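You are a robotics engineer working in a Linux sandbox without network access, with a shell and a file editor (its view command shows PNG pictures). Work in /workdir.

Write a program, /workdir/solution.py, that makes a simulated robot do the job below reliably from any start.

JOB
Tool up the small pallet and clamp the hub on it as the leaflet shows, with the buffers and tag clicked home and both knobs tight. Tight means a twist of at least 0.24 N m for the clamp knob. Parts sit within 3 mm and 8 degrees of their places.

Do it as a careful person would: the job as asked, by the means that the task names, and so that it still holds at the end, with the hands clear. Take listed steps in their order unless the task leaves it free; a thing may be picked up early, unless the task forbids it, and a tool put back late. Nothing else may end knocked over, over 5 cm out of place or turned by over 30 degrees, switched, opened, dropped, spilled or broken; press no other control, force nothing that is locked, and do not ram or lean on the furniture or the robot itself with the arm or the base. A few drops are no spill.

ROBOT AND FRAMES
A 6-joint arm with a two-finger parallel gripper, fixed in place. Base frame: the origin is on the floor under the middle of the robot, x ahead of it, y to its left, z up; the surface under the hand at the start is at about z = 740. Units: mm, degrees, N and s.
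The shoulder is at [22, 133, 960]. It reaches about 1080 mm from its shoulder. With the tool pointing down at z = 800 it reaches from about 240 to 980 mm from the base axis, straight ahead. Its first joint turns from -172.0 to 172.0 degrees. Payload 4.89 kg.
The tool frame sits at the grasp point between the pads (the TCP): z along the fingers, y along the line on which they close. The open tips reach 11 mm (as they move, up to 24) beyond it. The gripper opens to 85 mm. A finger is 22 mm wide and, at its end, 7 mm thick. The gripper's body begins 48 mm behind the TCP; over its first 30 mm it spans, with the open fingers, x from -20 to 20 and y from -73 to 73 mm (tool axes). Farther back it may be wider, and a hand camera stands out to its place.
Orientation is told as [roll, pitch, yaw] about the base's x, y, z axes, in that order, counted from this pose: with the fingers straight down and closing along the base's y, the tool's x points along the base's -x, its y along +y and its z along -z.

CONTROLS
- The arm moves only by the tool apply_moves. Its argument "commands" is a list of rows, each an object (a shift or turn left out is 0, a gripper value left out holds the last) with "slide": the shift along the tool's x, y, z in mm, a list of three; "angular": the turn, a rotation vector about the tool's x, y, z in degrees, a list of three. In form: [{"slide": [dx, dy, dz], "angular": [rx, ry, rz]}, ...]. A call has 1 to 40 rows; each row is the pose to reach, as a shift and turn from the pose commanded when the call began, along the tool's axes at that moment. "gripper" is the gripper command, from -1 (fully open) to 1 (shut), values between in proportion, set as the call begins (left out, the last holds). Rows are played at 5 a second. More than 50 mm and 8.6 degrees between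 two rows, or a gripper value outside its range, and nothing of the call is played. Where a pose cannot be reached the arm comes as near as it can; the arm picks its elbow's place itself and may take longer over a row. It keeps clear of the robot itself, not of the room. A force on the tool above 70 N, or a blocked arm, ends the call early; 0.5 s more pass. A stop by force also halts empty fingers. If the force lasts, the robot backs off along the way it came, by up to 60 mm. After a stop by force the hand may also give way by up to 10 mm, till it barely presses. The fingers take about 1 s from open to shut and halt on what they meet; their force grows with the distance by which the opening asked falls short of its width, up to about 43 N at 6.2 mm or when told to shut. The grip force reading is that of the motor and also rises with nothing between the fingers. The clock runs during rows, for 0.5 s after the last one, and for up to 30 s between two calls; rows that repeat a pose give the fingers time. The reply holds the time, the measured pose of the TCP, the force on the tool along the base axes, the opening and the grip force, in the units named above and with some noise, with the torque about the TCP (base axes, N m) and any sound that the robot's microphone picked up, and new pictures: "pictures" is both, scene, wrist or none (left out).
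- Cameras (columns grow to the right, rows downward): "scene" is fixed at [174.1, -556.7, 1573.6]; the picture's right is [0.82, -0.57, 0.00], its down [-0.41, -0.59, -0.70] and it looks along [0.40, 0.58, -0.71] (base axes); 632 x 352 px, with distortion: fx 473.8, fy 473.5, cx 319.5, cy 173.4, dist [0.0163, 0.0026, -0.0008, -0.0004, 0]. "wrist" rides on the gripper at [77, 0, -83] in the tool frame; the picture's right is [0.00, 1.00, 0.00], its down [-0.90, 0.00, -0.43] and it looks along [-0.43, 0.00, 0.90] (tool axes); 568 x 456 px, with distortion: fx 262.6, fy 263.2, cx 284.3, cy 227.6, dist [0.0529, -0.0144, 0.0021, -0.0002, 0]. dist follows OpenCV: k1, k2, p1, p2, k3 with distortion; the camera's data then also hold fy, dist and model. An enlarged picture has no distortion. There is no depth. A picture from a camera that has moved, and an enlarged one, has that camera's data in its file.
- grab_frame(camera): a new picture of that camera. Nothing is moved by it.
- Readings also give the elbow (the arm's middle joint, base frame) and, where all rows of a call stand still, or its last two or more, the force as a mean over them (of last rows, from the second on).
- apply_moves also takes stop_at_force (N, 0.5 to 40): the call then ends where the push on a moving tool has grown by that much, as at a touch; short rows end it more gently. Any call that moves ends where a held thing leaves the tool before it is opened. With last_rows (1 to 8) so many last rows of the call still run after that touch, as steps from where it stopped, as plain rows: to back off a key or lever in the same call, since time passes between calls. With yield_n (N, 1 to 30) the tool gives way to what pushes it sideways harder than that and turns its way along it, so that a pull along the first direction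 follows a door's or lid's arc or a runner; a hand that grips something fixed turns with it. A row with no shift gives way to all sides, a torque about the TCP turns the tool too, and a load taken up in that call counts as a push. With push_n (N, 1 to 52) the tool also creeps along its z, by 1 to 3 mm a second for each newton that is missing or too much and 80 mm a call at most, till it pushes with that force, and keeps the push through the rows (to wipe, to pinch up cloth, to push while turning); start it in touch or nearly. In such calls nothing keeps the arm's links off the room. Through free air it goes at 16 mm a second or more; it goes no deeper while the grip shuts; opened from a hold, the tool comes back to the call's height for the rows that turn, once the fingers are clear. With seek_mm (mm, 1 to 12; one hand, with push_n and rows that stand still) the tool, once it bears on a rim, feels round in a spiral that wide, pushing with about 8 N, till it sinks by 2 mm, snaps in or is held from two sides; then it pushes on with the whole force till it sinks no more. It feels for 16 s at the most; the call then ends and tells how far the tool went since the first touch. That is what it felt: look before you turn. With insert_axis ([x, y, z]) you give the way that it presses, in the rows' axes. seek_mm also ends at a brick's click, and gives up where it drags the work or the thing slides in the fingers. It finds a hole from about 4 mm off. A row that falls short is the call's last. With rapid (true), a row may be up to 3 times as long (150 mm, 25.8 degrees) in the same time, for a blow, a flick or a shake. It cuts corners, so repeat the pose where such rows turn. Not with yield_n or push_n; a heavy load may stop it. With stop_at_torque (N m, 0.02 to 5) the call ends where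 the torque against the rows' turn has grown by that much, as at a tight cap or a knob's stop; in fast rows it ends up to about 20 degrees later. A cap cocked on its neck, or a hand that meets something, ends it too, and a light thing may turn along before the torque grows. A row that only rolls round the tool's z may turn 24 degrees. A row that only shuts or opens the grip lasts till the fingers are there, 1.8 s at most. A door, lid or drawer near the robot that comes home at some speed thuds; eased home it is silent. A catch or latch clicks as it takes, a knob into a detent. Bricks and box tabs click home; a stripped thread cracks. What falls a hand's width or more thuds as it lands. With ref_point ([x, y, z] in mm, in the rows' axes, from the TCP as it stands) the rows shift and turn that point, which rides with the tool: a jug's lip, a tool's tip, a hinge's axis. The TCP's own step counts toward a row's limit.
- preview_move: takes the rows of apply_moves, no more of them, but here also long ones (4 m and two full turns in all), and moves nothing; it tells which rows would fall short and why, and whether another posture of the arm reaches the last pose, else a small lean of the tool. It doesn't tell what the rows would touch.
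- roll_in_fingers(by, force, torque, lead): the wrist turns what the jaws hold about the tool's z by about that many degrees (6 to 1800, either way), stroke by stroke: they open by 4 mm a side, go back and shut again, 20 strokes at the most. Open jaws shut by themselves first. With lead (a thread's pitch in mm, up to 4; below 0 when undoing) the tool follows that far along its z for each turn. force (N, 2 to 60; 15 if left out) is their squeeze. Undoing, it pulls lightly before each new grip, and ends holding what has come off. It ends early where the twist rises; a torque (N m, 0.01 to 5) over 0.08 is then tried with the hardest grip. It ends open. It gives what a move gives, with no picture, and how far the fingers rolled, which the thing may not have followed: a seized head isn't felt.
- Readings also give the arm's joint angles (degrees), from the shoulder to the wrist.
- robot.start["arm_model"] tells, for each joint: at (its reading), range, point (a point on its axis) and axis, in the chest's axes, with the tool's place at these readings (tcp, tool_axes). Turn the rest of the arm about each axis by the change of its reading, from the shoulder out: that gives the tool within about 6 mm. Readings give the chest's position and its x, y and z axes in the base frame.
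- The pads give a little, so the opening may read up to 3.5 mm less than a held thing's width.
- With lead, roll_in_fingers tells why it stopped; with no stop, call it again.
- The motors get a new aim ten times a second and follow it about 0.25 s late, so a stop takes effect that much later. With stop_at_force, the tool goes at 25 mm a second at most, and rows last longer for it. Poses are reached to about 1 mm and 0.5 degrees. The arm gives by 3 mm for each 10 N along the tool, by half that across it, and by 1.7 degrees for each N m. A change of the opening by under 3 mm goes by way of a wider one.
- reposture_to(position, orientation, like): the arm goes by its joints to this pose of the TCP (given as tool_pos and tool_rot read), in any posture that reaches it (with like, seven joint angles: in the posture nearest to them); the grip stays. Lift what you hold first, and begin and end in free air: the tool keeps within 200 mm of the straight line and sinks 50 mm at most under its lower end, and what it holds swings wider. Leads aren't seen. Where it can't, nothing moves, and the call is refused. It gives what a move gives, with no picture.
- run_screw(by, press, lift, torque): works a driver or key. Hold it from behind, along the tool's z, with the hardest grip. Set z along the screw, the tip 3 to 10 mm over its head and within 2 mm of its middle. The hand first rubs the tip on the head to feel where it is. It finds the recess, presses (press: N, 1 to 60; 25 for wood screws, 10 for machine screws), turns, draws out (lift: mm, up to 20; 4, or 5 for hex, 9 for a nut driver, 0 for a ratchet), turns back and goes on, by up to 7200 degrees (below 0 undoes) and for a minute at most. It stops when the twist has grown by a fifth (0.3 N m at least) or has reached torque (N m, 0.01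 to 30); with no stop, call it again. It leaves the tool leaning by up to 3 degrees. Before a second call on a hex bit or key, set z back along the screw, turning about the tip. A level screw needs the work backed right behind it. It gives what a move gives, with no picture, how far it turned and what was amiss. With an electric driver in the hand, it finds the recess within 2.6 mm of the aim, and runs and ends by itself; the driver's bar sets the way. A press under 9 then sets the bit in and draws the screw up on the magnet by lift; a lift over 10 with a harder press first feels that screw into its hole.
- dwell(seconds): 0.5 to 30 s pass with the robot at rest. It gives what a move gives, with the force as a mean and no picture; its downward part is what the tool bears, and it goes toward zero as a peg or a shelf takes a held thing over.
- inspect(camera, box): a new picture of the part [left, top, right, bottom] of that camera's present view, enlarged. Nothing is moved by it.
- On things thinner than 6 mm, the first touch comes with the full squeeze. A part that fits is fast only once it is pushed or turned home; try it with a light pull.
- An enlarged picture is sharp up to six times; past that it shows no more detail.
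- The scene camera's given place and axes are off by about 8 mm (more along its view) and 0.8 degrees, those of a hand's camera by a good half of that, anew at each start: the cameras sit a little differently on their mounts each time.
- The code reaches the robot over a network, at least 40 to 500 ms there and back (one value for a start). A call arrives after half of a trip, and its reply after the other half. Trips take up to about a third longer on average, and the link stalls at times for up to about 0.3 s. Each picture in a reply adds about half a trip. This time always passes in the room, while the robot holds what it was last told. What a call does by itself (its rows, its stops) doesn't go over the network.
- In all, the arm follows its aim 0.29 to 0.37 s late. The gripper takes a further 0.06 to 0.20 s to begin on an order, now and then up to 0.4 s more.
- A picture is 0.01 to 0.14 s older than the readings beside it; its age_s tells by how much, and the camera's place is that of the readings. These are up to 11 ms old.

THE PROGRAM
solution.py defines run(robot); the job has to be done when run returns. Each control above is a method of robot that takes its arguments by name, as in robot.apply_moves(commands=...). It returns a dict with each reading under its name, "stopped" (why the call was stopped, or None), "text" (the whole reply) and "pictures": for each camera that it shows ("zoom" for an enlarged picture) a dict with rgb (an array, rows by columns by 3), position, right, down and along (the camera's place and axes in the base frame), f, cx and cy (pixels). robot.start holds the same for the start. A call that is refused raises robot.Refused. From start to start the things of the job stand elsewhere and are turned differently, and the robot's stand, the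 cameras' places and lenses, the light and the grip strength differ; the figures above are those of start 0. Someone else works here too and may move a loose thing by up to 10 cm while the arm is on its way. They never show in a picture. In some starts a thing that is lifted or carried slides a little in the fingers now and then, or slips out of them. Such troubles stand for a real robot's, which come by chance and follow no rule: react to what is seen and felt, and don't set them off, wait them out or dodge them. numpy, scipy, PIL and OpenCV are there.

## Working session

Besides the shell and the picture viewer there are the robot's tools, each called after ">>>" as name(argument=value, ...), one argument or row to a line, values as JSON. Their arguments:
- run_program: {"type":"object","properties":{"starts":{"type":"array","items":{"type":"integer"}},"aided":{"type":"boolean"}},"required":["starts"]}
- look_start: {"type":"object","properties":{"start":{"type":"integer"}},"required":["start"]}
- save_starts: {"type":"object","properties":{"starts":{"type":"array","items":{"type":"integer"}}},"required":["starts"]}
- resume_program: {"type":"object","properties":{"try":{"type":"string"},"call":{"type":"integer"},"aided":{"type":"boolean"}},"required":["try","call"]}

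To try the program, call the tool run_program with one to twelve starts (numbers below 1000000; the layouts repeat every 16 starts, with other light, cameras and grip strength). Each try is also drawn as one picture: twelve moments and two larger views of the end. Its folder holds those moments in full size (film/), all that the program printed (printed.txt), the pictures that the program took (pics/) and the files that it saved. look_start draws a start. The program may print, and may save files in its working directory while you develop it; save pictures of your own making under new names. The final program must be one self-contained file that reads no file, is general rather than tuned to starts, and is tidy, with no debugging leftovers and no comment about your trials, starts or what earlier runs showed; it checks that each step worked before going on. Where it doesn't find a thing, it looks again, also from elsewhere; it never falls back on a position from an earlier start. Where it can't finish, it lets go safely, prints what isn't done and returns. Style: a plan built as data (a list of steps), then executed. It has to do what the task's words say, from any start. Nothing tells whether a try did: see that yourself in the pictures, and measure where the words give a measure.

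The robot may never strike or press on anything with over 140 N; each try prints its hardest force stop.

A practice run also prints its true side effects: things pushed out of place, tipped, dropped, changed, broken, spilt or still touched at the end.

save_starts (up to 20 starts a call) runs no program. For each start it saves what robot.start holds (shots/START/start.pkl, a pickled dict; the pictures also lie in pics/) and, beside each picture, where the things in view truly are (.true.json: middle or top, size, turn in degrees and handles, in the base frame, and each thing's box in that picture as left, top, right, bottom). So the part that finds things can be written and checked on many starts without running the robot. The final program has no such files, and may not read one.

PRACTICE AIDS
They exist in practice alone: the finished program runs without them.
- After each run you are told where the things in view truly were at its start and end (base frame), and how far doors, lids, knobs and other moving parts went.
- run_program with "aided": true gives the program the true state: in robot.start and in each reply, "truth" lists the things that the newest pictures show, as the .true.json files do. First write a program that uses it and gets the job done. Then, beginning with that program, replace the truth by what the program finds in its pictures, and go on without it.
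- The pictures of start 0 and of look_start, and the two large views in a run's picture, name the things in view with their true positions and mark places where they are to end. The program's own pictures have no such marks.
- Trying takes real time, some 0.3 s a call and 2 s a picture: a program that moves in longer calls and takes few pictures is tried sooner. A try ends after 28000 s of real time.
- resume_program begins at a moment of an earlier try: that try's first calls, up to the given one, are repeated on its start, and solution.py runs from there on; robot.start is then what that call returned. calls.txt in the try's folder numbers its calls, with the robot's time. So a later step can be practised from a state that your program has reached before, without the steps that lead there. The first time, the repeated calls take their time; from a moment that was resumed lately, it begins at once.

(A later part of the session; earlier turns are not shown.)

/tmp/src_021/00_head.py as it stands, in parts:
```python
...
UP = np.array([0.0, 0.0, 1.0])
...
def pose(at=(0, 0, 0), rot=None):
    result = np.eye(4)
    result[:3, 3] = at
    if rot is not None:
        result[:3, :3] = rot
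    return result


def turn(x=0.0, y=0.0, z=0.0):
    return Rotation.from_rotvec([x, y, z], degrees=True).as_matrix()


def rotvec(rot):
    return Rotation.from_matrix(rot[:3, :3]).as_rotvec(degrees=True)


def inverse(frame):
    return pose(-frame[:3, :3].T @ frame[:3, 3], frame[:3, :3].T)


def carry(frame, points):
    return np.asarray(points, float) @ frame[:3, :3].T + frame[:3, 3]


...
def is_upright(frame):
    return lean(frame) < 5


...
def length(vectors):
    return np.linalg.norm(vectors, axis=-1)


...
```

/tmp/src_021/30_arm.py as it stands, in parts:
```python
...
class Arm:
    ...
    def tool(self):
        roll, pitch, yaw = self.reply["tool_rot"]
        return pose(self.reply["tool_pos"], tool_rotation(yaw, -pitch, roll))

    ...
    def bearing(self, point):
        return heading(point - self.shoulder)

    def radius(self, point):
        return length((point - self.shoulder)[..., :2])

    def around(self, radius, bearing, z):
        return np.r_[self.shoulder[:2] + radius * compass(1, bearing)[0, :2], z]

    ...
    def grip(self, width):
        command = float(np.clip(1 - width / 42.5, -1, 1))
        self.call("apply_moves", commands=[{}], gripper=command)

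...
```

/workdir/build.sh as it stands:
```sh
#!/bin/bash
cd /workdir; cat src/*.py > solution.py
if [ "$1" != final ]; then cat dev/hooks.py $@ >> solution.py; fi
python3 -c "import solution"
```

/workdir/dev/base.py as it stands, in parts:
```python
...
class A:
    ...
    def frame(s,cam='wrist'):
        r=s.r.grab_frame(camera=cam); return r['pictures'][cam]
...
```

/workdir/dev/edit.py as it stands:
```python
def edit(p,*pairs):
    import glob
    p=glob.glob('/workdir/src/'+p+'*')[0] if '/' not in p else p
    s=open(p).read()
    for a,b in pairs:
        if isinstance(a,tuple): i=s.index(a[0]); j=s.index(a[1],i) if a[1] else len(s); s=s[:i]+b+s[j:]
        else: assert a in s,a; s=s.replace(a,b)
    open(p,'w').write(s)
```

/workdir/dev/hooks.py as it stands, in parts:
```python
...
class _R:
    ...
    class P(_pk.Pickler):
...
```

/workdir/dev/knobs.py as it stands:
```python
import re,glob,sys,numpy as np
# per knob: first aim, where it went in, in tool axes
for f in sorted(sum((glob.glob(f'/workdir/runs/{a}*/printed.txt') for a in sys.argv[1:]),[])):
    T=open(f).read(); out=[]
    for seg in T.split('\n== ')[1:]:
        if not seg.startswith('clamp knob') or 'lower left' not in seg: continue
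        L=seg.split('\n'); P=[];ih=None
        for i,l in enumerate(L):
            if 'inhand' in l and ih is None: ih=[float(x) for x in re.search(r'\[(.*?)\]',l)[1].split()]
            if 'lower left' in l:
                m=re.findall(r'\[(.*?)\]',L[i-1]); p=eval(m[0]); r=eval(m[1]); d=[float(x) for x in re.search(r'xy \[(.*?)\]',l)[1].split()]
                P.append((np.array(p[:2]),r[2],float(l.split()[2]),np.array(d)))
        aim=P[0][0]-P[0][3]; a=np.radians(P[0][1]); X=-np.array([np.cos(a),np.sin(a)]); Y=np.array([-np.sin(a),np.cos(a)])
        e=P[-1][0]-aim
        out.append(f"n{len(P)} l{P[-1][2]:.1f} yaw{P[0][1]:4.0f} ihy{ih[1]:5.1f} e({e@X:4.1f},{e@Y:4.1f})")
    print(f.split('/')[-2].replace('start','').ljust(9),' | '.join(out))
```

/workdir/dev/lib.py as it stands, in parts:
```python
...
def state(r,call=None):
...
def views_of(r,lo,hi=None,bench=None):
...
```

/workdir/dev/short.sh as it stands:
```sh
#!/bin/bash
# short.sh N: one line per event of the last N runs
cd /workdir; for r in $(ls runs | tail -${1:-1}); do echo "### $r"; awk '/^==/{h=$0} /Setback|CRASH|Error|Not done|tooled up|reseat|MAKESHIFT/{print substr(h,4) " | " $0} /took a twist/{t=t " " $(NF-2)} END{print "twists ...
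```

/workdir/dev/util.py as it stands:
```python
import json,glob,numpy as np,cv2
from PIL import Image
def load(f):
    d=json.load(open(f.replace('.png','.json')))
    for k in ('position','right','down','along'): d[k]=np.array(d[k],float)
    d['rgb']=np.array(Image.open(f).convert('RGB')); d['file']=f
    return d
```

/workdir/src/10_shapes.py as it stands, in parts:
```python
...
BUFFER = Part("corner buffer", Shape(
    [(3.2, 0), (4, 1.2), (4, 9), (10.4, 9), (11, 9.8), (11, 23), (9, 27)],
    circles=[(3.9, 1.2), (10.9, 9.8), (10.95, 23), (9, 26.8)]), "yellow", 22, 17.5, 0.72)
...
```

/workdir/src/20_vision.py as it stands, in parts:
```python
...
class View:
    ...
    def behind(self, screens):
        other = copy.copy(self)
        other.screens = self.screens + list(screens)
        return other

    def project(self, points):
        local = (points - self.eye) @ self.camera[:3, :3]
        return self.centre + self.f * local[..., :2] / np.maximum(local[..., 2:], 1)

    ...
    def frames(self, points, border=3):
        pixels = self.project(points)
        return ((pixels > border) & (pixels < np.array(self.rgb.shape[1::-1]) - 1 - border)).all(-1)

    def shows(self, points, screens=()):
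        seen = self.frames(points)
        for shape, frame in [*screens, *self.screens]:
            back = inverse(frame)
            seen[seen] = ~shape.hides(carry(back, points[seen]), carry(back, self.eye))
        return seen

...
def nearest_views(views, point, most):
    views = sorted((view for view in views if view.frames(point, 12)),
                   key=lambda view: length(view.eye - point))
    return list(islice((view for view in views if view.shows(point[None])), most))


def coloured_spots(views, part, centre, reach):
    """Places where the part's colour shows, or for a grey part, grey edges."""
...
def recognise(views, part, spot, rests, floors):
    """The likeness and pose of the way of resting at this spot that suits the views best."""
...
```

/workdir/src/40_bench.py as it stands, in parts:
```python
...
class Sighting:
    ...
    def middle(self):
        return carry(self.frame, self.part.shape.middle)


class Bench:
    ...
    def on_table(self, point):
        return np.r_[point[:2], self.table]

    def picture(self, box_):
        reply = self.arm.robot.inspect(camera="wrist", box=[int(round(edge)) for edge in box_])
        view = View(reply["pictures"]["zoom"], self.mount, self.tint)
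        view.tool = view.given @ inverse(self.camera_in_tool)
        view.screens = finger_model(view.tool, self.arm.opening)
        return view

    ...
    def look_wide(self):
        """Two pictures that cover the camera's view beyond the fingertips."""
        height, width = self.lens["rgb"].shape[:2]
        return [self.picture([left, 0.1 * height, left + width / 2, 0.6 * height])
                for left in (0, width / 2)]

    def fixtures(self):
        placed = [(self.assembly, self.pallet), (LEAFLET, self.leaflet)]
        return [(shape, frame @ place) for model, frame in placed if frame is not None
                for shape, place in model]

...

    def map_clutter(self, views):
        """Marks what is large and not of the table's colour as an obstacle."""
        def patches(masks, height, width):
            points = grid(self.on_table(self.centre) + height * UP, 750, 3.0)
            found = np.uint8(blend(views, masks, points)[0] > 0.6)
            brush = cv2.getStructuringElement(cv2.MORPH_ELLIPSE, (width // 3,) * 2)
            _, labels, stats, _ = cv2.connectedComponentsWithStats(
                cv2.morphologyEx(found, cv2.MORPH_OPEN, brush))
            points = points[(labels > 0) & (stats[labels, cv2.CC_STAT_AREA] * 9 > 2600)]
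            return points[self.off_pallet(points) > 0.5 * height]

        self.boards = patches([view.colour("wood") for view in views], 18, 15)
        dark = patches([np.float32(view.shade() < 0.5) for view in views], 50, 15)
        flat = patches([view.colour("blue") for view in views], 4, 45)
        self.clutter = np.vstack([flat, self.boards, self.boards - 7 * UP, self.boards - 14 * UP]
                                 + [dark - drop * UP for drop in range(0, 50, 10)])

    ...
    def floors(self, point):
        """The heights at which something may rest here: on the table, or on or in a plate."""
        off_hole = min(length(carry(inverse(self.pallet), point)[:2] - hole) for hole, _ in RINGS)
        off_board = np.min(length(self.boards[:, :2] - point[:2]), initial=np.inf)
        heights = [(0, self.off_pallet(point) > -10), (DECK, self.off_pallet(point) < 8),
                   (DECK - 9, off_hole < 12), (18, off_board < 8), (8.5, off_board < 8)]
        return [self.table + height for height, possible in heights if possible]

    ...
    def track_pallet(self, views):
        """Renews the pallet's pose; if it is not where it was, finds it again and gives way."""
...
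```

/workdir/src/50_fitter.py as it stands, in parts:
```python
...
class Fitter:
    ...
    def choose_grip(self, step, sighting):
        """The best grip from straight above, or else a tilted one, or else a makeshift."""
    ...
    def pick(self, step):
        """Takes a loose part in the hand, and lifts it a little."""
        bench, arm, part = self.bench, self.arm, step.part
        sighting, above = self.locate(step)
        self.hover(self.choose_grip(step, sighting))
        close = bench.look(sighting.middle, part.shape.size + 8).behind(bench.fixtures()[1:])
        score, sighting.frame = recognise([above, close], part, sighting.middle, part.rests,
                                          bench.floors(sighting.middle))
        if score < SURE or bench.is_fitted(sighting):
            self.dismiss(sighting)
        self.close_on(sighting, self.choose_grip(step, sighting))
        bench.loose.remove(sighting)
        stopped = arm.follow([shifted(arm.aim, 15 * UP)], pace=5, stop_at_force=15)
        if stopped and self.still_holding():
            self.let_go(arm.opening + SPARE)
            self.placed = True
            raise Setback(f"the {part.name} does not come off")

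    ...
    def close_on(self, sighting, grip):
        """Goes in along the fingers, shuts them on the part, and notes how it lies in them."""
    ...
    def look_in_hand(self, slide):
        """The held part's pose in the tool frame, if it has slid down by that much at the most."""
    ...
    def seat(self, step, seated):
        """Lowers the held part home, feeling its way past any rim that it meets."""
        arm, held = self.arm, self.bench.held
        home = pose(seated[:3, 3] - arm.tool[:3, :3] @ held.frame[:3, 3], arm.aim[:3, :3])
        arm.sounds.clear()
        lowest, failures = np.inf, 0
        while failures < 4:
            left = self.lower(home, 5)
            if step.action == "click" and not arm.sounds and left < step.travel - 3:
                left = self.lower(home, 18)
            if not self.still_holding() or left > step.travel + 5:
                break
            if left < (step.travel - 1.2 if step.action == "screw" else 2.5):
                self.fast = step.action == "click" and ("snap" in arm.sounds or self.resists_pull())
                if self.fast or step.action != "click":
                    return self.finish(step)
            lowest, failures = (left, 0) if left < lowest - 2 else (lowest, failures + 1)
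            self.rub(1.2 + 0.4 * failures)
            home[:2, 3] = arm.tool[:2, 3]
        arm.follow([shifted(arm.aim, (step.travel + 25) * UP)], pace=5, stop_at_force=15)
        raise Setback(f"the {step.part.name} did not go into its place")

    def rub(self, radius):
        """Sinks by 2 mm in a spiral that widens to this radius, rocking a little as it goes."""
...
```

```bash
cd /workdir && cat > dev/bias.py <<'EOF'
import re,glob,sys,numpy as np,collections
D=collections.defaultdict(list); R=[]
for f in sorted(sum((glob.glob(f'/workdir/runs/{a}*/printed.txt') for a in sys.argv[1:]),[])):
    T=open(f).read(); ys=[];xs=[]
    for seg in T.split('\n== ')[1:]:
        if 'lower left' not in seg or 'Setback' in seg: continue
        L=seg.split('\n'); P=[];ih=None
        for i,l in enumerate(L):
            if 'inhand' in l and ih is None:
                m=re.findall(r'\[(.*?)\]',l); ih=[float(x) for x in m[0].split()]; ex=[float(x) for x in m[2].split()]
            if 'lower left' in l:
                m=re.findall(r'\[(.*?)\]',L[i-1]); p=eval(m[0]); r=eval(m[1]); F=eval(m[2]); d=[float(x) for x in re.search(r'xy \[(.*?)\]',l)[1].split()]
                P.append((np.array(p[:2]),r[2],float(l.split()[2]),np.array(d)))
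        aim=P[0][0]-P[0][3]; a=np.radians(P[0][1]); X=-np.array([np.cos(a),np.sin(a)]); Y=np.array([-np.sin(a),np.cos(a)])
        e=P[-1][0]-aim; D[seg.split(' (')[0]].append((ih[1],e@Y,ih[0]-ex[0],e@X,len(P))); ys.append(ih[1]); xs.append(ih[0]-ex[0])
    c=re.search(r'calib \[(.*?)\].* (\S+)\n',T); R.append((f.split('/')[-2],np.mean(ys),np.std(ys),np.mean(xs),c[1],c[2]))
for k,v in D.items():
    v=np.array(v); a=np.polyfit(v[:,0],v[:,1],1); b=np.polyfit(v[:,2],v[:,3],1)
    print(k.ljust(14),len(v),'y slope %.2f off %.2f sd %.2f'%(*a,np.std(v[:,1]-np.polyval(a,v[:,0]))),' x slope %.2f off %.2f sd %.2f'%(*b,np.std(v[:,3]-np.polyval(b,v[:,2]))),'lowers %.2f'%v[:,4].mean())
for r in R: print('%-14s ihy %5.2f sd %.2f dx %5.2f'%r[:4],' '.join(r[4].split()),r[5])
EOF
python3 dev/bias.py 019 021 022 023 024
```

```text
corner buffer  105 y slope 0.35 off 0.01 sd 0.45  x slope 0.56 off 0.02 sd 0.55 lowers 1.29
data tag       26 y slope 0.68 off -0.12 sd 0.45  x slope 0.38 off -0.02 sd 0.45 lowers 1.31
index pin      26 y slope 0.04 off 0.07 sd 0.36  x slope 0.18 off -0.10 sd 0.34 lowers 1.00
centre pin     26 y slope 0.31 off -0.12 sd 0.29  x slope 0.35 off -0.15 sd 0.25 lowers 1.12
rest pad       78 y slope 0.15 off 0.10 sd 0.36  x slope 0.24 off -0.34 sd 0.41 lowers 1.24
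heel post      52 y slope 0.38 off -0.06 sd 0.35  x slope 0.11 off 0.02 sd 0.42 lowers 1.33
flanged hub    26 y slope 0.21 off 0.04 sd 0.34  x slope 0.12 off -0.03 sd 0.39 lowers 1.00
strap clamp    52 y slope 0.41 off 0.06 sd 0.50  x slope 0.21 off -0.08 sd 0.42 lowers 2.48
clamp knob     52 y slope 0.48 off 0.02 sd 0.58  x slope 0.29 off -0.22 sd 0.67 lowers 1.60
019_start13    ihy  0.86 sd 0.13 dx -0.27 -0.09 -0.92 -0.49 0.3 -0.15 -0.18 -0.66 0.174
019_start14    ihy  0.60 sd 0.10 dx  0.05 -2.92 0.67 6.6 0.35 0.29 0.02 0.02 0.145
019_start15    ihy  0.29 sd 0.08 dx -0.03 -1.09 -1.2 0.07 -0.13 -0.27 0.05 0.04 0.087
019_start4     ihy -0.08 sd 0.10 dx -0.08 -1.9 -2.38 6.98 0.13 0.26 0.18 -0.13 0.214
019_start6     ihy -0.59 sd 0.08 dx  0.58 -1.97 -0.6 -5.2 -0.36 -0.14 -0.05 -0.51 0.15
021_start16    ihy -0.40 sd 0.10 dx -0.08 -2.28 -3.8 -7.64 -0.05 -0.22 -0.66 -0.24 0.146
021_start17    ihy  0.77 sd 0.15 dx  0.20 -4.17 5.41 4.27 0.3 0.32 0.36 0.13 0.128
021_start18    ihy -0.02 sd 0.10 dx  0.26 -1.97 1.75 2.96 0.05 0.02 -0.25 -0.12 0.178
021_start24    ihy -0.56 sd 0.00 dx  0.88 -1.28 -4.18 -8.37 0.24 -0.17 -0.4 -0.31 0.166
021_start26    ihy  0.72 sd 0.14 dx  0.36 -0.57 -2.14 4.41 -0.37 0.16 0.23 -0.05 0.19
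022_start19    ihy  0.26 sd 0.11 dx  0.09 0.32 -3.31 -2.56 0.26 0.32 0.18 0.01 0.146
022_start21    ihy -0.69 sd 0.07 dx  0.06 -2.26 2.72 -6.15 -0.05 0.26 -0.3 -0.17 0.156
022_start23    ihy  1.48 sd 0.13 dx  0.10 -0.9 -6.74 1.1 -0.41 0.23 0.16 0.09 0.146
022_start25    ihy -0.32 sd 0.10 dx -0.24 4.28 -1.92 1.95 0.15 -0.56 -0.18 0.03 0.097
022_start40    ihy  1.07 sd 0.10 dx -0.14 -2.24 1.56 7.62 0.15 -0.4 -0.03 -0.09 0.169
023_start27    ihy  0.75 sd 0.09 dx -0.06 0.22 -1.33 4.94 -0.25 -0.05 -0.02 0.37 0.158
023_start28    ihy  0.85 sd 0.08 dx  0.11 3.65 2.13 6.61 -0.21 -0.11 0.12 -0.23 0.185
023_start29    ihy -0.65 sd 0.12 dx -0.15 -9.78 1.88 0.33 0.16 -0.12 -0.6 0.09 0.14
023_start30    ihy -0.25 sd 0.10 dx -0.07 -0.87 0.66 14.87 -0.05 0.58 0.27 0.22 0.199
023_start31    ihy -0.19 sd 0.10 dx  0.41 3.95 -4.21 1.82 -0.23 0.29 -0.14 0.16 0.147
024_start1603  ihy -0.42 sd 0.07 dx -0.59 2.1 4.88 -7.39 -0.32 0.17 -0.27 0.22 0.18
024_start1620  ihy  0.48 sd 0.08 dx  0.15 1.95 -2.07 -4.39 0.09 -0.09 0.32 0.05 0.204
024_start1637  ihy  0.27 sd 0.11 dx -0.21 -3.09 -0.33 6.61 0.22 0.13 0.21 -0.14 0.202
024_start1654  ihy  0.48 sd 0.09 dx -0.10 0.96 2.57 -8.62 -0.04 0.17 0.72 0.08 0.154
024_start1671  ihy  1.18 sd 0.14 dx -0.06 -6.09 3.52 -2.41 -0.16 0.57 0.08 -0.15 0.106
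024_start1689  ihy -0.58 sd 0.14 dx -0.33 -6.3 0.36 -6.13 -0.35 -0.02 -0.92 -0.54 0.146
024_start1706  ihy  1.41 sd 0.10 dx  0.36 -3.52 -2.49 -2.15 0.14 -0.07 0.02 -0.1 0.089
```

```bash
cd /workdir && cat dev/lib.py | head -50; cat > /tmp/t_miss.py <<'EOF'
exec(open('/workdir/dev/lib.py').read())
for r,p in (('024_start1671',(792,147,752)),('021_start26',(758,20,752))):
    import glob
    c=min(int(x.split('_')[-1][:-4]) for x in glob.glob(f'/workdir/runs/{r}/state_*'))
    f=state(r,c); b=f.bench; V=[v.behind(b.fixtures()[1:]) for v in views_of(r,0,40,b)]; p=np.array(p,float)
    print(r,len(V),[(s.middle.round(),round(s.score,2)) for s in b.loose if s.part is BUFFER],'views',len(nearest_views(V,p,9)),sum(v.frames(p) for v in V))
    sp=coloured_spots(V,BUFFER,b.on_table(b.centre),750); print(len(sp),[round(length(s-p)) for s in sp])
    for s in sp:
        if length(s-p)<40: print(s,recognise(nearest_views(V,s,4),BUFFER,s,[pose()],b.floors(s))[0],b.floors(s))
EOF
python3 /tmp/t_miss.py
```

```text
import sys,glob,json,time,pickle; sys.path.insert(0,'/workdir/dev')
from util import *
np.set_printoptions(suppress=True,linewidth=170,precision=2)
for f in sorted(glob.glob('/workdir/src/[0-8]*.py')): exec(compile(open(f).read(),f,'exec'))
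ALL=[BUFFER,TAG,CENTRE_PIN,INDEX_PIN,REST_PAD,HEEL_POST,HUB,STRAP,KNOB]
def truth(i):
    T={}
    for c in ('scene','wrist'):
        for t in json.load(open(f'/workdir/shots/{i%16}/pics/000_{c}.true.json'))['things']: T[(t['name'],tuple(t['centre']))]=t
    return list(T.values())
def draw(view,model,frame,im=None,col=(255,0,255)):
    im=np.clip(view.rgb,0,255).astype(np.uint8) if im is None else im
    P,_,_=view.contour(model,frame)
    for u,v in view.project(P): cv2.circle(im,(int(round(u*8)),int(round(v*8))),6,col,-1,cv2.LINE_AA,3)
    return im
def sheet(ims,cols,out='/workdir/pics/m.png',scale=1):
    ims=list(ims)+[0*ims[0]]*(-len(ims)%cols)
    im=np.vstack([np.hstack(ims[i:i+cols]) for i in range(0,len(ims),cols)])
    if scale!=1: im=cv2.resize(im,None,fx=scale,fy=scale,interpolation=cv2.INTER_AREA)
    Image.fromarray(im).save(out)
exec(open('/workdir/src/90_plan.py').read())
import re,io,zlib
def rundir(r): return sorted(glob.glob(f'/workdir/runs/{r}*'))[0]
def state(r,call=None):
    N={'robot':None}
    for k,v in list(globals().items()):
        if isinstance(v,Part): N[k]=v; N[k+'.shape']=v.shape
        elif isinstance(v,Shape): N[k]=v
    for i,st in enumerate(PLAN): N[f'PLAN{i}']=st
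    class U(pickle.Unpickler):
        def persistent_load(s,k): return globals()[k[4:]] if k[:4]=='cls:' else np.zeros((*map(int,k[4:].split(',')),3),np.uint8) if k[:4]=='img:' else N[k]
    cs=sorted(int(re.findall(r'state_(\d+)',f)[0]) for f in glob.glob(rundir(r)+'/state_*'))
    c=max([x for x in cs if x<=call] or cs[:1]) if call else cs[0]
    return U(io.BytesIO(zlib.decompress(open(rundir(r)+f'/state_{c}.bin','rb').read()))).load()[0]
def views_of(r,lo,hi=None,bench=None):
    d=rundir(r); b=bench or state(r,lo).bench; txt=open(d+'/printed.txt').read(); V=[]; op=85
    fs=sorted(glob.glob(d+'/pics/*zoom.png'),key=lambda f:int(f.split('/')[-1].split('_')[0]))
    for l in txt.split('\n'):
        m=re.search(r'#\d+ t.* o ([\d.]+)',l)
        if m: op=float(m[1])
        m=re.search(r'#(\d+) pic(\d+)',l)
        if m and lo<=int(m[1])<=(hi or lo):
            v=View(load(fs[int(m[2])-1]),b.mount,b.tint); v.tool=v.given@inverse(b.camera_in_tool); v.screens=finger_model(v.tool,op); V.append(v)
    return V
024_start1671 26 [(array([869., -32., 755.]), np.float64(1.0)), (array([579., -83., 754.]), np.float64(1.0)), (array([827., 206., 754.]), np.float64(1.0))] views 1 3
13 [1, 313, 196, 69, 430, 365, 428, 450, 429, 594, 309, 429, 438]Traceback (most recent call last):
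  File "/tmp/t_miss.py", line 9, in <module>
    if length(s-p)<40: print(s,recognise(nearest_views(V,s,4),BUFFER,s,[pose()],b.floors(s))[0],b.floors(s))
                               ~~~~~~~~~^^^^^^^^^^^^^^^^^^^^^^^^^^^^^^^^^^^^^^^^^^^^^^^^^^^^
  File "/workdir/src/20_vision.py", line 305, in recognise
    found.append(likeness(views, part, frame))
                 ~~~~~~~~^^^^^^^^^^^^^^^^^^^^
  File "/workdir/src/20_vision.py", line 290, in likeness
    return np.sqrt(score / part.clarity * share / 0.75) * colour_weight(views, part, frame), frame
                                                          ~~~~~~~~~~~~~^^^^^^^^^^^^^^^^^^^^
  File "/workdir/src/20_vision.py", line 279, in colour_weight
    shown = np.concatenate([
        sample(view.colour(part.colour), view.project(points))[view.shows(points)]
        for view in views])
ValueError: need at least one array to concatenate
```

```bash
cd /workdir && cat > /tmp/t_cov.py <<'EOF'
exec(open('/workdir/dev/lib.py').read())
r='024_start1671'; f=state(r); b=f.bench; V=views_of(r,0,40,b); p=np.array((792,147,752.))
print([(v.project(p).round(),v.shows(p[None])) for v in V if v.frames(p)],V[0].rgb.shape,b.arm.radius(p))
mid=b.arm.bearing(V[2].tool[:3,3])
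for R in range(1120,330,-30):
    P=np.array([b.arm.around(R,mid+a,752) for a in np.arange(-70,71,1.5)])
    print(R,''.join(str(min(9,n)) if n else '.' for n in sum(1*(v.frames(P,12)&v.shows(P)) for v in V)))
EOF
python3 /tmp/t_cov.py
```

```text
[(array([558., 353.]), array([ True])), (array([  7., 353.]), array([ True])), (array([554., 214.]), array([ True]))] (453, 568, 3) 746.5946758449326
1120 1111111.11211111222212223222233221.22332223322212232222222221122322223322112222111221111111111
1090 1111111111122222222222223333333222222333233322222233333332222222333333322222222212221111111111
1060 1111111111122222222222223333333222222333233322222223333332222222333333222222222212221111111111
1030 1111111111122222222222223333332222222333233322222223333332222222333333222222222212221111111111
1000 1111111111122222222222223333332222222233233322222223333332222222333333222222222212211111111111
970 1111111111122222222222223333332222222233233322222223333332222222333333222222222212211111111111
940 1111111111122222332222222333332222322243233222222223333442232222233333222222332212211111111111
910 1111111111122222333322222333332333332244343222222223344432233332233333222233332212211111111111
880 2221111111112222333333332333443333332244344332222334444432233333343332233333333212211111111122
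850 2222211111112222333333343454433333332344344333343333444432233333344443333333333212211111112222
820 2222222222222333444444444455544444442444454444444444455443444444445554444444444322222222222222
790 1111222222222222344444543333333444442433233344444443323334444444333333354444433212222222222111
760 111111111111111222222233322222222222.222223332222233222222222222222223333222222111111111111111
730 1111111111111112222222333332222222221223333332222233333222222222222333333222222111111111111111
700 2211111111111112222223333333333222223333333332222333333333222222333333333222222211111111111122
670 2222221111111112222223333333333334333333333333222333333334333433333333333322222211111111112222
640 2222222221222122222233333444444444444444443333223333444445544444434433333322222211222222222222
610 2222222222222223333344444444444444444444444444434444444445544444444444444443333322222222222222
580 2222222222222222223444444444444444332333444444454444444333333444444444444444322222222222222222
550 1122222222222222223333344444433333332333333344554443333332333333344444443333222222222222222222
520 1111111111222222223332222222222333332333333222333222333332333333222222222333322222222211111111
490 1111111111111111122222222222222222222222222223333322222222222222222222222222221111111111111111
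460 1111111111111111222222222222222222222222222233333332222222222222222222222222221111111111111111
430 1111111111111111111222222222222222222222222222232222222222222222222222222222111111111111111111
400 1111111111111111111111222222222222222222222221111122222222222222222222222111111111111111111111
370 1111111111111111111111111122222222222222211111111111112222222222222211111111111111111111111111
340 ....111111111111111111111111111112111111111111111111111111112211111111111111111111111111111...
```

```bash
cd /workdir && cp -r src /tmp/src_024 && cat > /tmp/e.py <<'EOF'
exec(open('/workdir/dev/edit.py').read())
edit('40',
('''        """Two pictures that cover the camera's view beyond the fingertips."""''','''        """Two overlapping pictures that cover the camera's view beyond the fingertips."""'''),
('''        return [self.picture([left, 0.1 * height, left + width / 2, 0.6 * height])
                for left in (0, width / 2)]
''','''        return [self.picture([left * width, 0.09 * height, (left + 0.53) * width, 0.62 * height])
                for left in (0, 0.47)]
'''),
('''    def map_clutter(self''','''    def centre_camera(self):
        """Refines the calibration, so that the held part shows midway between the fingers.

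        The camera is swung about a point at the distance from which it was calibrated.
        """
        pivot = pose(180 * UP)
        _, aside, depth = carry(inverse(pivot) @ self.held.frame, self.held.part.waist * UP)
        angle = np.degrees(np.clip(0.7 * aside, -0.6, 0.6) / depth)
        swing = pivot @ pose(rot=turn(x=angle)) @ inverse(pivot)
        mount = (inverse(self.camera_in_tool) @ swing @ self.camera_in_tool
                 @ pose(self.mount[:3], turn(*self.mount[3:6])))
        self.mount = np.r_[mount[:3, 3], rotvec(mount), self.mount[6]]
        self.held.frame[1, 3] -= np.radians(angle) * depth

    def map_clutter(self'''))
edit('50',
('''        self.close_on(sighting, self.choose_grip(step, sighting))
        bench.loose.remove(sighting)
''','''        grip = self.choose_grip(step, sighting)
        self.close_on(sighting, grip)
        if is_upright(sighting.frame) and not grip.makeshift:
            bench.centre_camera()
        bench.loose.remove(sighting)
'''),
('''        while failures < 4:
''','''        while True:
'''),
('''            self.rub(1.2 + 0.4 * failures)
''','''            if failures > 4:
                break
            self.rub(1.2 + 0.4 * failures)
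'''))
EOF
python3 /tmp/e.py && ./build.sh && cat > /tmp/t_cc.py <<'EOF'
exec(open('/workdir/dev/lib.py').read())
r='024_start1671'; f=state(r,518); b=f.bench; print(b.held.frame[:3,3],b.mount)
for k in range(3):
    b.centre_camera(); print(b.held.frame[:3,3],b.mount)
    v=views_of(r,521,521,b)[0]; b.look=lambda *a:v; print('  seen',f.look_in_hand(0)[:3,3])
    V=views_of(r,517,520,b); b.track_pallet(V); print('  pallet',b.pallet[:3,3],len(V))
EOF
python3 /tmp/t_cc.py
```

```text
[-0.36  1.17 36.91] [-6.09  3.52 -2.41 -0.16  0.57  0.08 -0.15]
[-0.36  0.57 36.91] [-7.08  3.51 -2.39 -0.16  0.76  0.17 -0.15]
  seen [-0.43  0.56 36.91]
  pallet [643.54 305.79 740.52] 2
[-0.36  0.2  36.91] [-7.69  3.5  -2.38 -0.16  0.88  0.23 -0.15]
  seen [-0.43  0.18 36.91]
  pallet [643.56 305.86 740.55] 2
[-0.36  0.09 36.91] [-7.87  3.5  -2.37 -0.16  0.92  0.25 -0.15]
  seen [-0.42  0.07 36.91]
  pallet [643.57 305.88 740.57] 2
```

>>> run_program(
  starts=[1671,1706,23,40],
)

```text
start 1671: the program ran to its end; ended at 1393 s after 542 calls; force stops 0; side effects: none; picture: runs/025_start1671/film.png
truly, at the start (base frame, mm): small pallet middle [640.0, 303.0, 773.0], turned -12.0 degrees; rest pad middle [825.0, 451.0, 752.0], turned -147.0 degrees; rest pad middle [821.0, 509.0, 752.0], turned 6.0 degrees; rest pad middle [780.0, 737.0, 752.0], turned 114.0 degrees; centre pin middle [517.0, 454.0, 763.0], turned -4.0 degrees; index pin middle [617.0, 632.0, 758.0], turned -86.0 degrees; heel post middle [537.0, -106.0, 762.0], turned -41.0 degrees; strap clamp middle [592.0, 484.0, 746.0], turned -15.0 degrees; heel post middle [722.0, 158.0, 762.0], turned 30.0 degrees; strap clamp middle [593.0, 105.0, 746.0], turned 152.0 degrees; flanged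 hub middle [830.0, 610.0, 756.0], turned -90.0 degrees; corner buffer middle [791.0, 146.0, 753.0], turned -98.0 degrees; corner buffer middle [868.0, -33.0, 753.0], turned 134.0 degrees; corner buffer middle [826.0, 205.0, 753.0], turned -78.0 degrees; corner buffer middle [578.0, -84.0, 753.0], turned -177.0 degrees; data tag middle [792.0, -142.0, 750.0], turned 118.0 degrees
truly, at the end (base frame, mm): small pallet middle [641.0, 304.0, 773.0], turned -12.0 degrees; rest pad middle [607.0, 292.0, 758.0], turned -164.0 degrees; centre pin middle [641.0, 304.0, 769.0], turned 14.0 degrees; index pin middle [634.0, 270.0, 764.0], turned -89.0 degrees; heel post middle [547.0, 324.0, 768.0], turned 147.0 degrees; strap clamp middle [709.0, 290.0, 789.0], turned -12.0 degrees; heel post middle [735.0, 284.0, 768.0], turned 28.0 degrees; strap clamp middle [571.0, 320.0, 789.0], turned 168.0 degrees; flanged hub middle [641.0, 304.0, 787.0], turned 78.0 degrees; corner buffer middle [551.0, 393.0, 760.0], turned -11.0 degrees; corner buffer middle [730.0, 215.0, 760.0], turned 112.0 degrees; corner buffer middle [758.0, 348.0, 760.0], turned -70.0 degrees; corner buffer middle [523.0, 260.0, 760.0], turned 11.0 degrees; data tag middle [572.0, 251.0, 759.0], turned 24.0 degrees; clamp knob middle [703.0, 291.0, 808.0], turned 141.0 degrees; clamp knob middle [578.0, 317.0, 808.0], turned 147.0 degrees
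                                                                                                                                                                                                                                                                                                                                                                                                                                                                                                                                                                                                                                                                                                                                                                                                                                                                                                                                                                                                                                                                                                                                                                                                                                                                                                                                                                                                                                                                                                                                                                                                                                                                                                                                                                                                                                                                                                                                                                                                                                                                                                                                                                                                                                                                                                                                                                                                                                                                                                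                                                                calls 542 pics 173 cpu 98 real 1509

start 1706: the program ran to its end; ended at 1269 s after 506 calls; force stops 0; side effects: none; picture: runs/025_start1706/film.png
truly, at the start (base frame, mm): small pallet middle [660.0, 200.0, 773.0], turned -90.0 degrees; rest pad middle [780.0, 354.0, 752.0], turned -83.0 degrees; rest pad middle [498.0, 659.0, 752.0], turned 106.0 degrees; rest pad middle [573.0, 449.0, 752.0], turned 144.0 degrees; centre pin middle [594.0, 364.0, 763.0], turned -15.0 degrees; index pin middle [573.0, 562.0, 758.0], turned 110.0 degrees; heel post middle [658.0, -211.0, 762.0], turned -60.0 degrees; strap clamp middle [486.0, 301.0, 746.0], turned -104.0 degrees; heel post middle [742.0, -210.0, 762.0], turned -156.0 degrees; strap clamp middle [637.0, 26.0, 746.0], turned -9.0 degrees; flanged hub middle [786.0, 506.0, 756.0], turned -86.0 degrees; corner buffer middle [788.0, -186.0, 753.0], turned -93.0 degrees; corner buffer middle [758.0, 20.0, 753.0], turned 108.0 degrees; corner buffer middle [562.0, -78.0, 753.0], turned -147.0 degrees; corner buffer middle [521.0, 107.0, 753.0], turned -117.0 degrees; data tag middle [468.0, 30.0, 750.0], turned -133.0 degrees
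truly, at the end (base frame, mm): small pallet middle [660.0, 202.0, 773.0], turned -90.0 degrees; rest pad middle [642.0, 171.0, 758.0], turned 64.0 degrees; centre pin middle [661.0, 202.0, 769.0], turned -24.0 degrees; index pin middle [626.0, 202.0, 764.0], turned 109.0 degrees; heel post middle [660.0, 106.0, 768.0], turned -110.0 degrees; strap clamp middle [660.0, 131.0, 789.0], turned -89.0 degrees; heel post middle [661.0, 298.0, 768.0], turned -45.0 degrees; strap clamp middle [662.0, 273.0, 789.0], turned 90.0 degrees; flanged hub middle [660.0, 202.0, 787.0], turned -90.0 degrees; corner buffer middle [593.0, 308.0, 760.0], turned 37.0 degrees; corner buffer middle [729.0, 307.0, 760.0], turned 178.0 degrees; corner buffer middle [728.0, 95.0, 760.0], turned -177.0 degrees; corner buffer middle [592.0, 96.0, 760.0], turned 141.0 degrees; data tag middle [595.0, 258.0, 759.0], turned 36.0 degrees; clamp knob middle [661.0, 265.0, 808.0], turned 54.0 degrees; clamp knob middle [660.0, 138.0, 808.0], turned -159.0 degrees
                                                                                                                                                                                                                                                                                                                                                                                                                                                                                                                                                                                                                                                                                                                                                                                                                                                                                                                                                                                                                                                                                                                                                                                                                                                                                                                                                                                                       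                                                                                                                                                                                                                                                                                                                                                                                                                                                                                                                                                                                                                                                                                                                                                                                                                                                                                                                                                                                                                                                                                                                                                         calls 506 pics 157 cpu 81 real 1437

start 23: the program ran to its end; ended at 1369 s after 512 calls; force stops 0; side effects: none; picture: runs/025_start23/film.png
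truly, at the start (base frame, mm): small pallet middle [640.0, 304.0, 773.0], turned -12.0 degrees; rest pad middle [825.0, 452.0, 752.0], turned -147.0 degrees; rest pad middle [821.0, 509.0, 752.0], turned 6.0 degrees; rest pad middle [779.0, 737.0, 752.0], turned 114.0 degrees; centre pin middle [517.0, 454.0, 763.0], turned -4.0 degrees; index pin middle [617.0, 632.0, 758.0], turned -86.0 degrees; heel post middle [537.0, -106.0, 762.0], turned -41.0 degrees; strap clamp middle [592.0, 484.0, 746.0], turned -15.0 degrees; heel post middle [722.0, 159.0, 762.0], turned 30.0 degrees; strap clamp middle [593.0, 105.0, 746.0], turned 152.0 degrees; flanged hub middle [830.0, 610.0, 756.0], turned -90.0 degrees; corner buffer middle [791.0, 146.0, 753.0], turned -98.0 degrees; corner buffer middle [868.0, -33.0, 753.0], turned 134.0 degrees; corner buffer middle [826.0, 205.0, 753.0], turned -78.0 degrees; corner buffer middle [578.0, -84.0, 753.0], turned -177.0 degrees; data tag middle [792.0, -142.0, 750.0], turned 118.0 degrees
truly, at the end (base frame, mm): small pallet middle [640.0, 305.0, 773.0], turned -12.0 degrees; centre pin middle [640.0, 305.0, 769.0], turned 13.0 degrees; index pin middle [632.0, 271.0, 764.0], turned -78.0 degrees; heel post middle [733.0, 285.0, 768.0], turned -13.0 degrees; strap clamp middle [709.0, 290.0, 789.0], turned -12.0 degrees; heel post middle [546.0, 325.0, 768.0], turned -172.0 degrees; strap clamp middle [571.0, 320.0, 789.0], turned 168.0 degrees; flanged hub middle [640.0, 305.0, 787.0], turned 168.0 degrees; corner buffer middle [550.0, 394.0, 760.0], turned -1.0 degrees; corner buffer middle [729.0, 216.0, 760.0], turned 112.0 degrees; corner buffer middle [758.0, 348.0, 760.0], turned -70.0 degrees; corner buffer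 middle [522.0, 261.0, 760.0], turned 28.0 degrees; data tag middle [571.0, 252.0, 759.0], turned 16.0 degrees; clamp knob middle [702.0, 291.0, 808.0], turned 139.0 degrees; clamp knob middle [577.0, 318.0, 808.0], turned 38.0 degrees; buffer board middle [700.0, 10.0, 749.0], turned -90.0 degrees
                                                                                                                                                                                                                                                                                                                                                                                                                                                                                                                                                                                                                                                                                                                                                                                                                                                                                                                                                                                                                                                                                                                                                                                                                                                                                                                                                                                                                                                                                                                                                                                                                                                                                                                                                                                                                                                                                                                                                                                                                                                                                                                                                                                    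                                                                                                                                                                                                                                                                                                                                                                           calls 512 pics 168 cpu 115 real 1481

start 40: the program ran to its end; ended at 1216 s after 490 calls; force stops 0; side effects: none; picture: runs/025_start40/film.png
truly, at the start (base frame, mm): small pallet middle [661.0, 147.0, 773.0], turned 91.0 degrees; rest pad middle [571.0, 457.0, 752.0], turned 110.0 degrees; rest pad middle [802.0, 274.0, 752.0], turned -154.0 degrees; rest pad middle [741.0, 358.0, 752.0], turned 48.0 degrees; centre pin middle [749.0, 548.0, 763.0], turned -104.0 degrees; index pin middle [543.0, 298.0, 758.0], turned 87.0 degrees; heel post middle [842.0, -95.0, 762.0], turned -43.0 degrees; strap clamp middle [484.0, 242.0, 746.0], turned -6.0 degrees; heel post middle [490.0, -40.0, 762.0], turned 138.0 degrees; strap clamp middle [608.0, -19.0, 746.0], turned 1.0 degrees; flanged hub middle [789.0, 433.0, 756.0], turned -90.0 degrees; corner buffer middle [658.0, -275.0, 753.0], turned 111.0 degrees; corner buffer middle [529.0, 58.0, 753.0], turned -178.0 degrees; corner buffer middle [503.0, -85.0, 753.0], turned -4.0 degrees; corner buffer middle [728.0, -316.0, 753.0], turned 43.0 degrees; data tag middle [785.0, 38.0, 750.0], turned 43.0 degrees
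truly, at the end (base frame, mm): small pallet middle [664.0, 149.0, 773.0], turned 90.0 degrees; rest pad middle [627.0, 149.0, 758.0], turned -154.0 degrees; centre pin middle [664.0, 150.0, 769.0], turned -133.0 degrees; index pin middle [698.0, 150.0, 764.0], turned 67.0 degrees; heel post middle [663.0, 246.0, 768.0], turned 38.0 degrees; strap clamp middle [664.0, 220.0, 789.0], turned 91.0 degrees; heel post middle [664.0, 54.0, 768.0], turned 79.0 degrees; strap clamp middle [664.0, 79.0, 789.0], turned -89.0 degrees; flanged hub middle [664.0, 150.0, 787.0], turned -90.0 degrees; corner buffer middle [595.0, 255.0, 760.0], turned -109.0 degrees; corner buffer middle [731.0, 256.0, 760.0], turned -138.0 degrees; corner buffer middle [732.0, 44.0, 760.0], turned -43.0 degrees; corner buffer middle [596.0, 43.0, 760.0], turned -37.0 degrees; data tag middle [730.0, 94.0, 759.0], turned 33.0 degrees; clamp knob middle [664.0, 85.0, 808.0], turned 174.0 degrees; clamp knob middle [663.0, 213.0, 808.0], turned -5.0 degrees
                                                                                                                                                                                                                                                                                                                                                                                                                                                                                                                                                                                                                                                                                                                                                                                                                                                                                                                                                                                                                                                                                                                                                                                                                                                                                                                                                                                                            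                                                                                                                                                                                                                                                                                                                                                                                                                                                                                                                                                                                                                                                                                                                                                                                                                                                                                                                                                                                                                                                                                                                                                    calls 490 pics 157 cpu 80 real 1397
```

```bash
cd /workdir && dev/short.sh 4; python3 dev/knobs.py 025; for s in 1671 1706 23 40; do for r in runs/02[245]_start$s; do echo -n "$r lowers $(grep -c 'lower left' $r/printed.txt);  "; done; echo; done
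```

```text
### 025_start1671
data tag (-56, -66) call 150 | the data tag was not where it had been seen.
OK
twists 0.42 0.43
### 025_start1706
OK
twists 0.52 0.39
### 025_start23
flanged hub (0, 0) call 339 | the flanged hub was not where it had been seen.
OK
twists 0.42 0.42
### 025_start40
OK
twists 0.36 0.31
025_1671  n4 l5.6 yaw 167 ihy  0.2 e(-1.7, 1.4) | n1 l6.2 yaw -12 ihy  0.0 e(-0.3,-0.5)
025_1706  n1 l5.0 yaw  90 ihy -0.1 e( 0.7, 0.5) | n2 l6.0 yaw -90 ihy  0.1 e(-1.5,-0.2)
025_23    n1 l5.3 yaw 168 ihy -0.0 e( 0.1, 0.9) | n1 l6.6 yaw -13 ihy  0.1 e(-0.1,-0.7)
025_40    n4 l6.2 yaw -89 ihy  0.0 e(-1.5, 0.3) | n2 l6.4 yaw  91 ihy  0.1 e(-0.3, 0.3)
runs/024_start1671 lowers 56;  runs/025_start1671 lowers 28;  
runs/024_start1706 lowers 36;  runs/025_start1706 lowers 27;  
runs/022_start23 lowers 37;  runs/025_start23 lowers 20;  
runs/022_start40 lowers 34;  runs/025_start40 lowers 26;  
```

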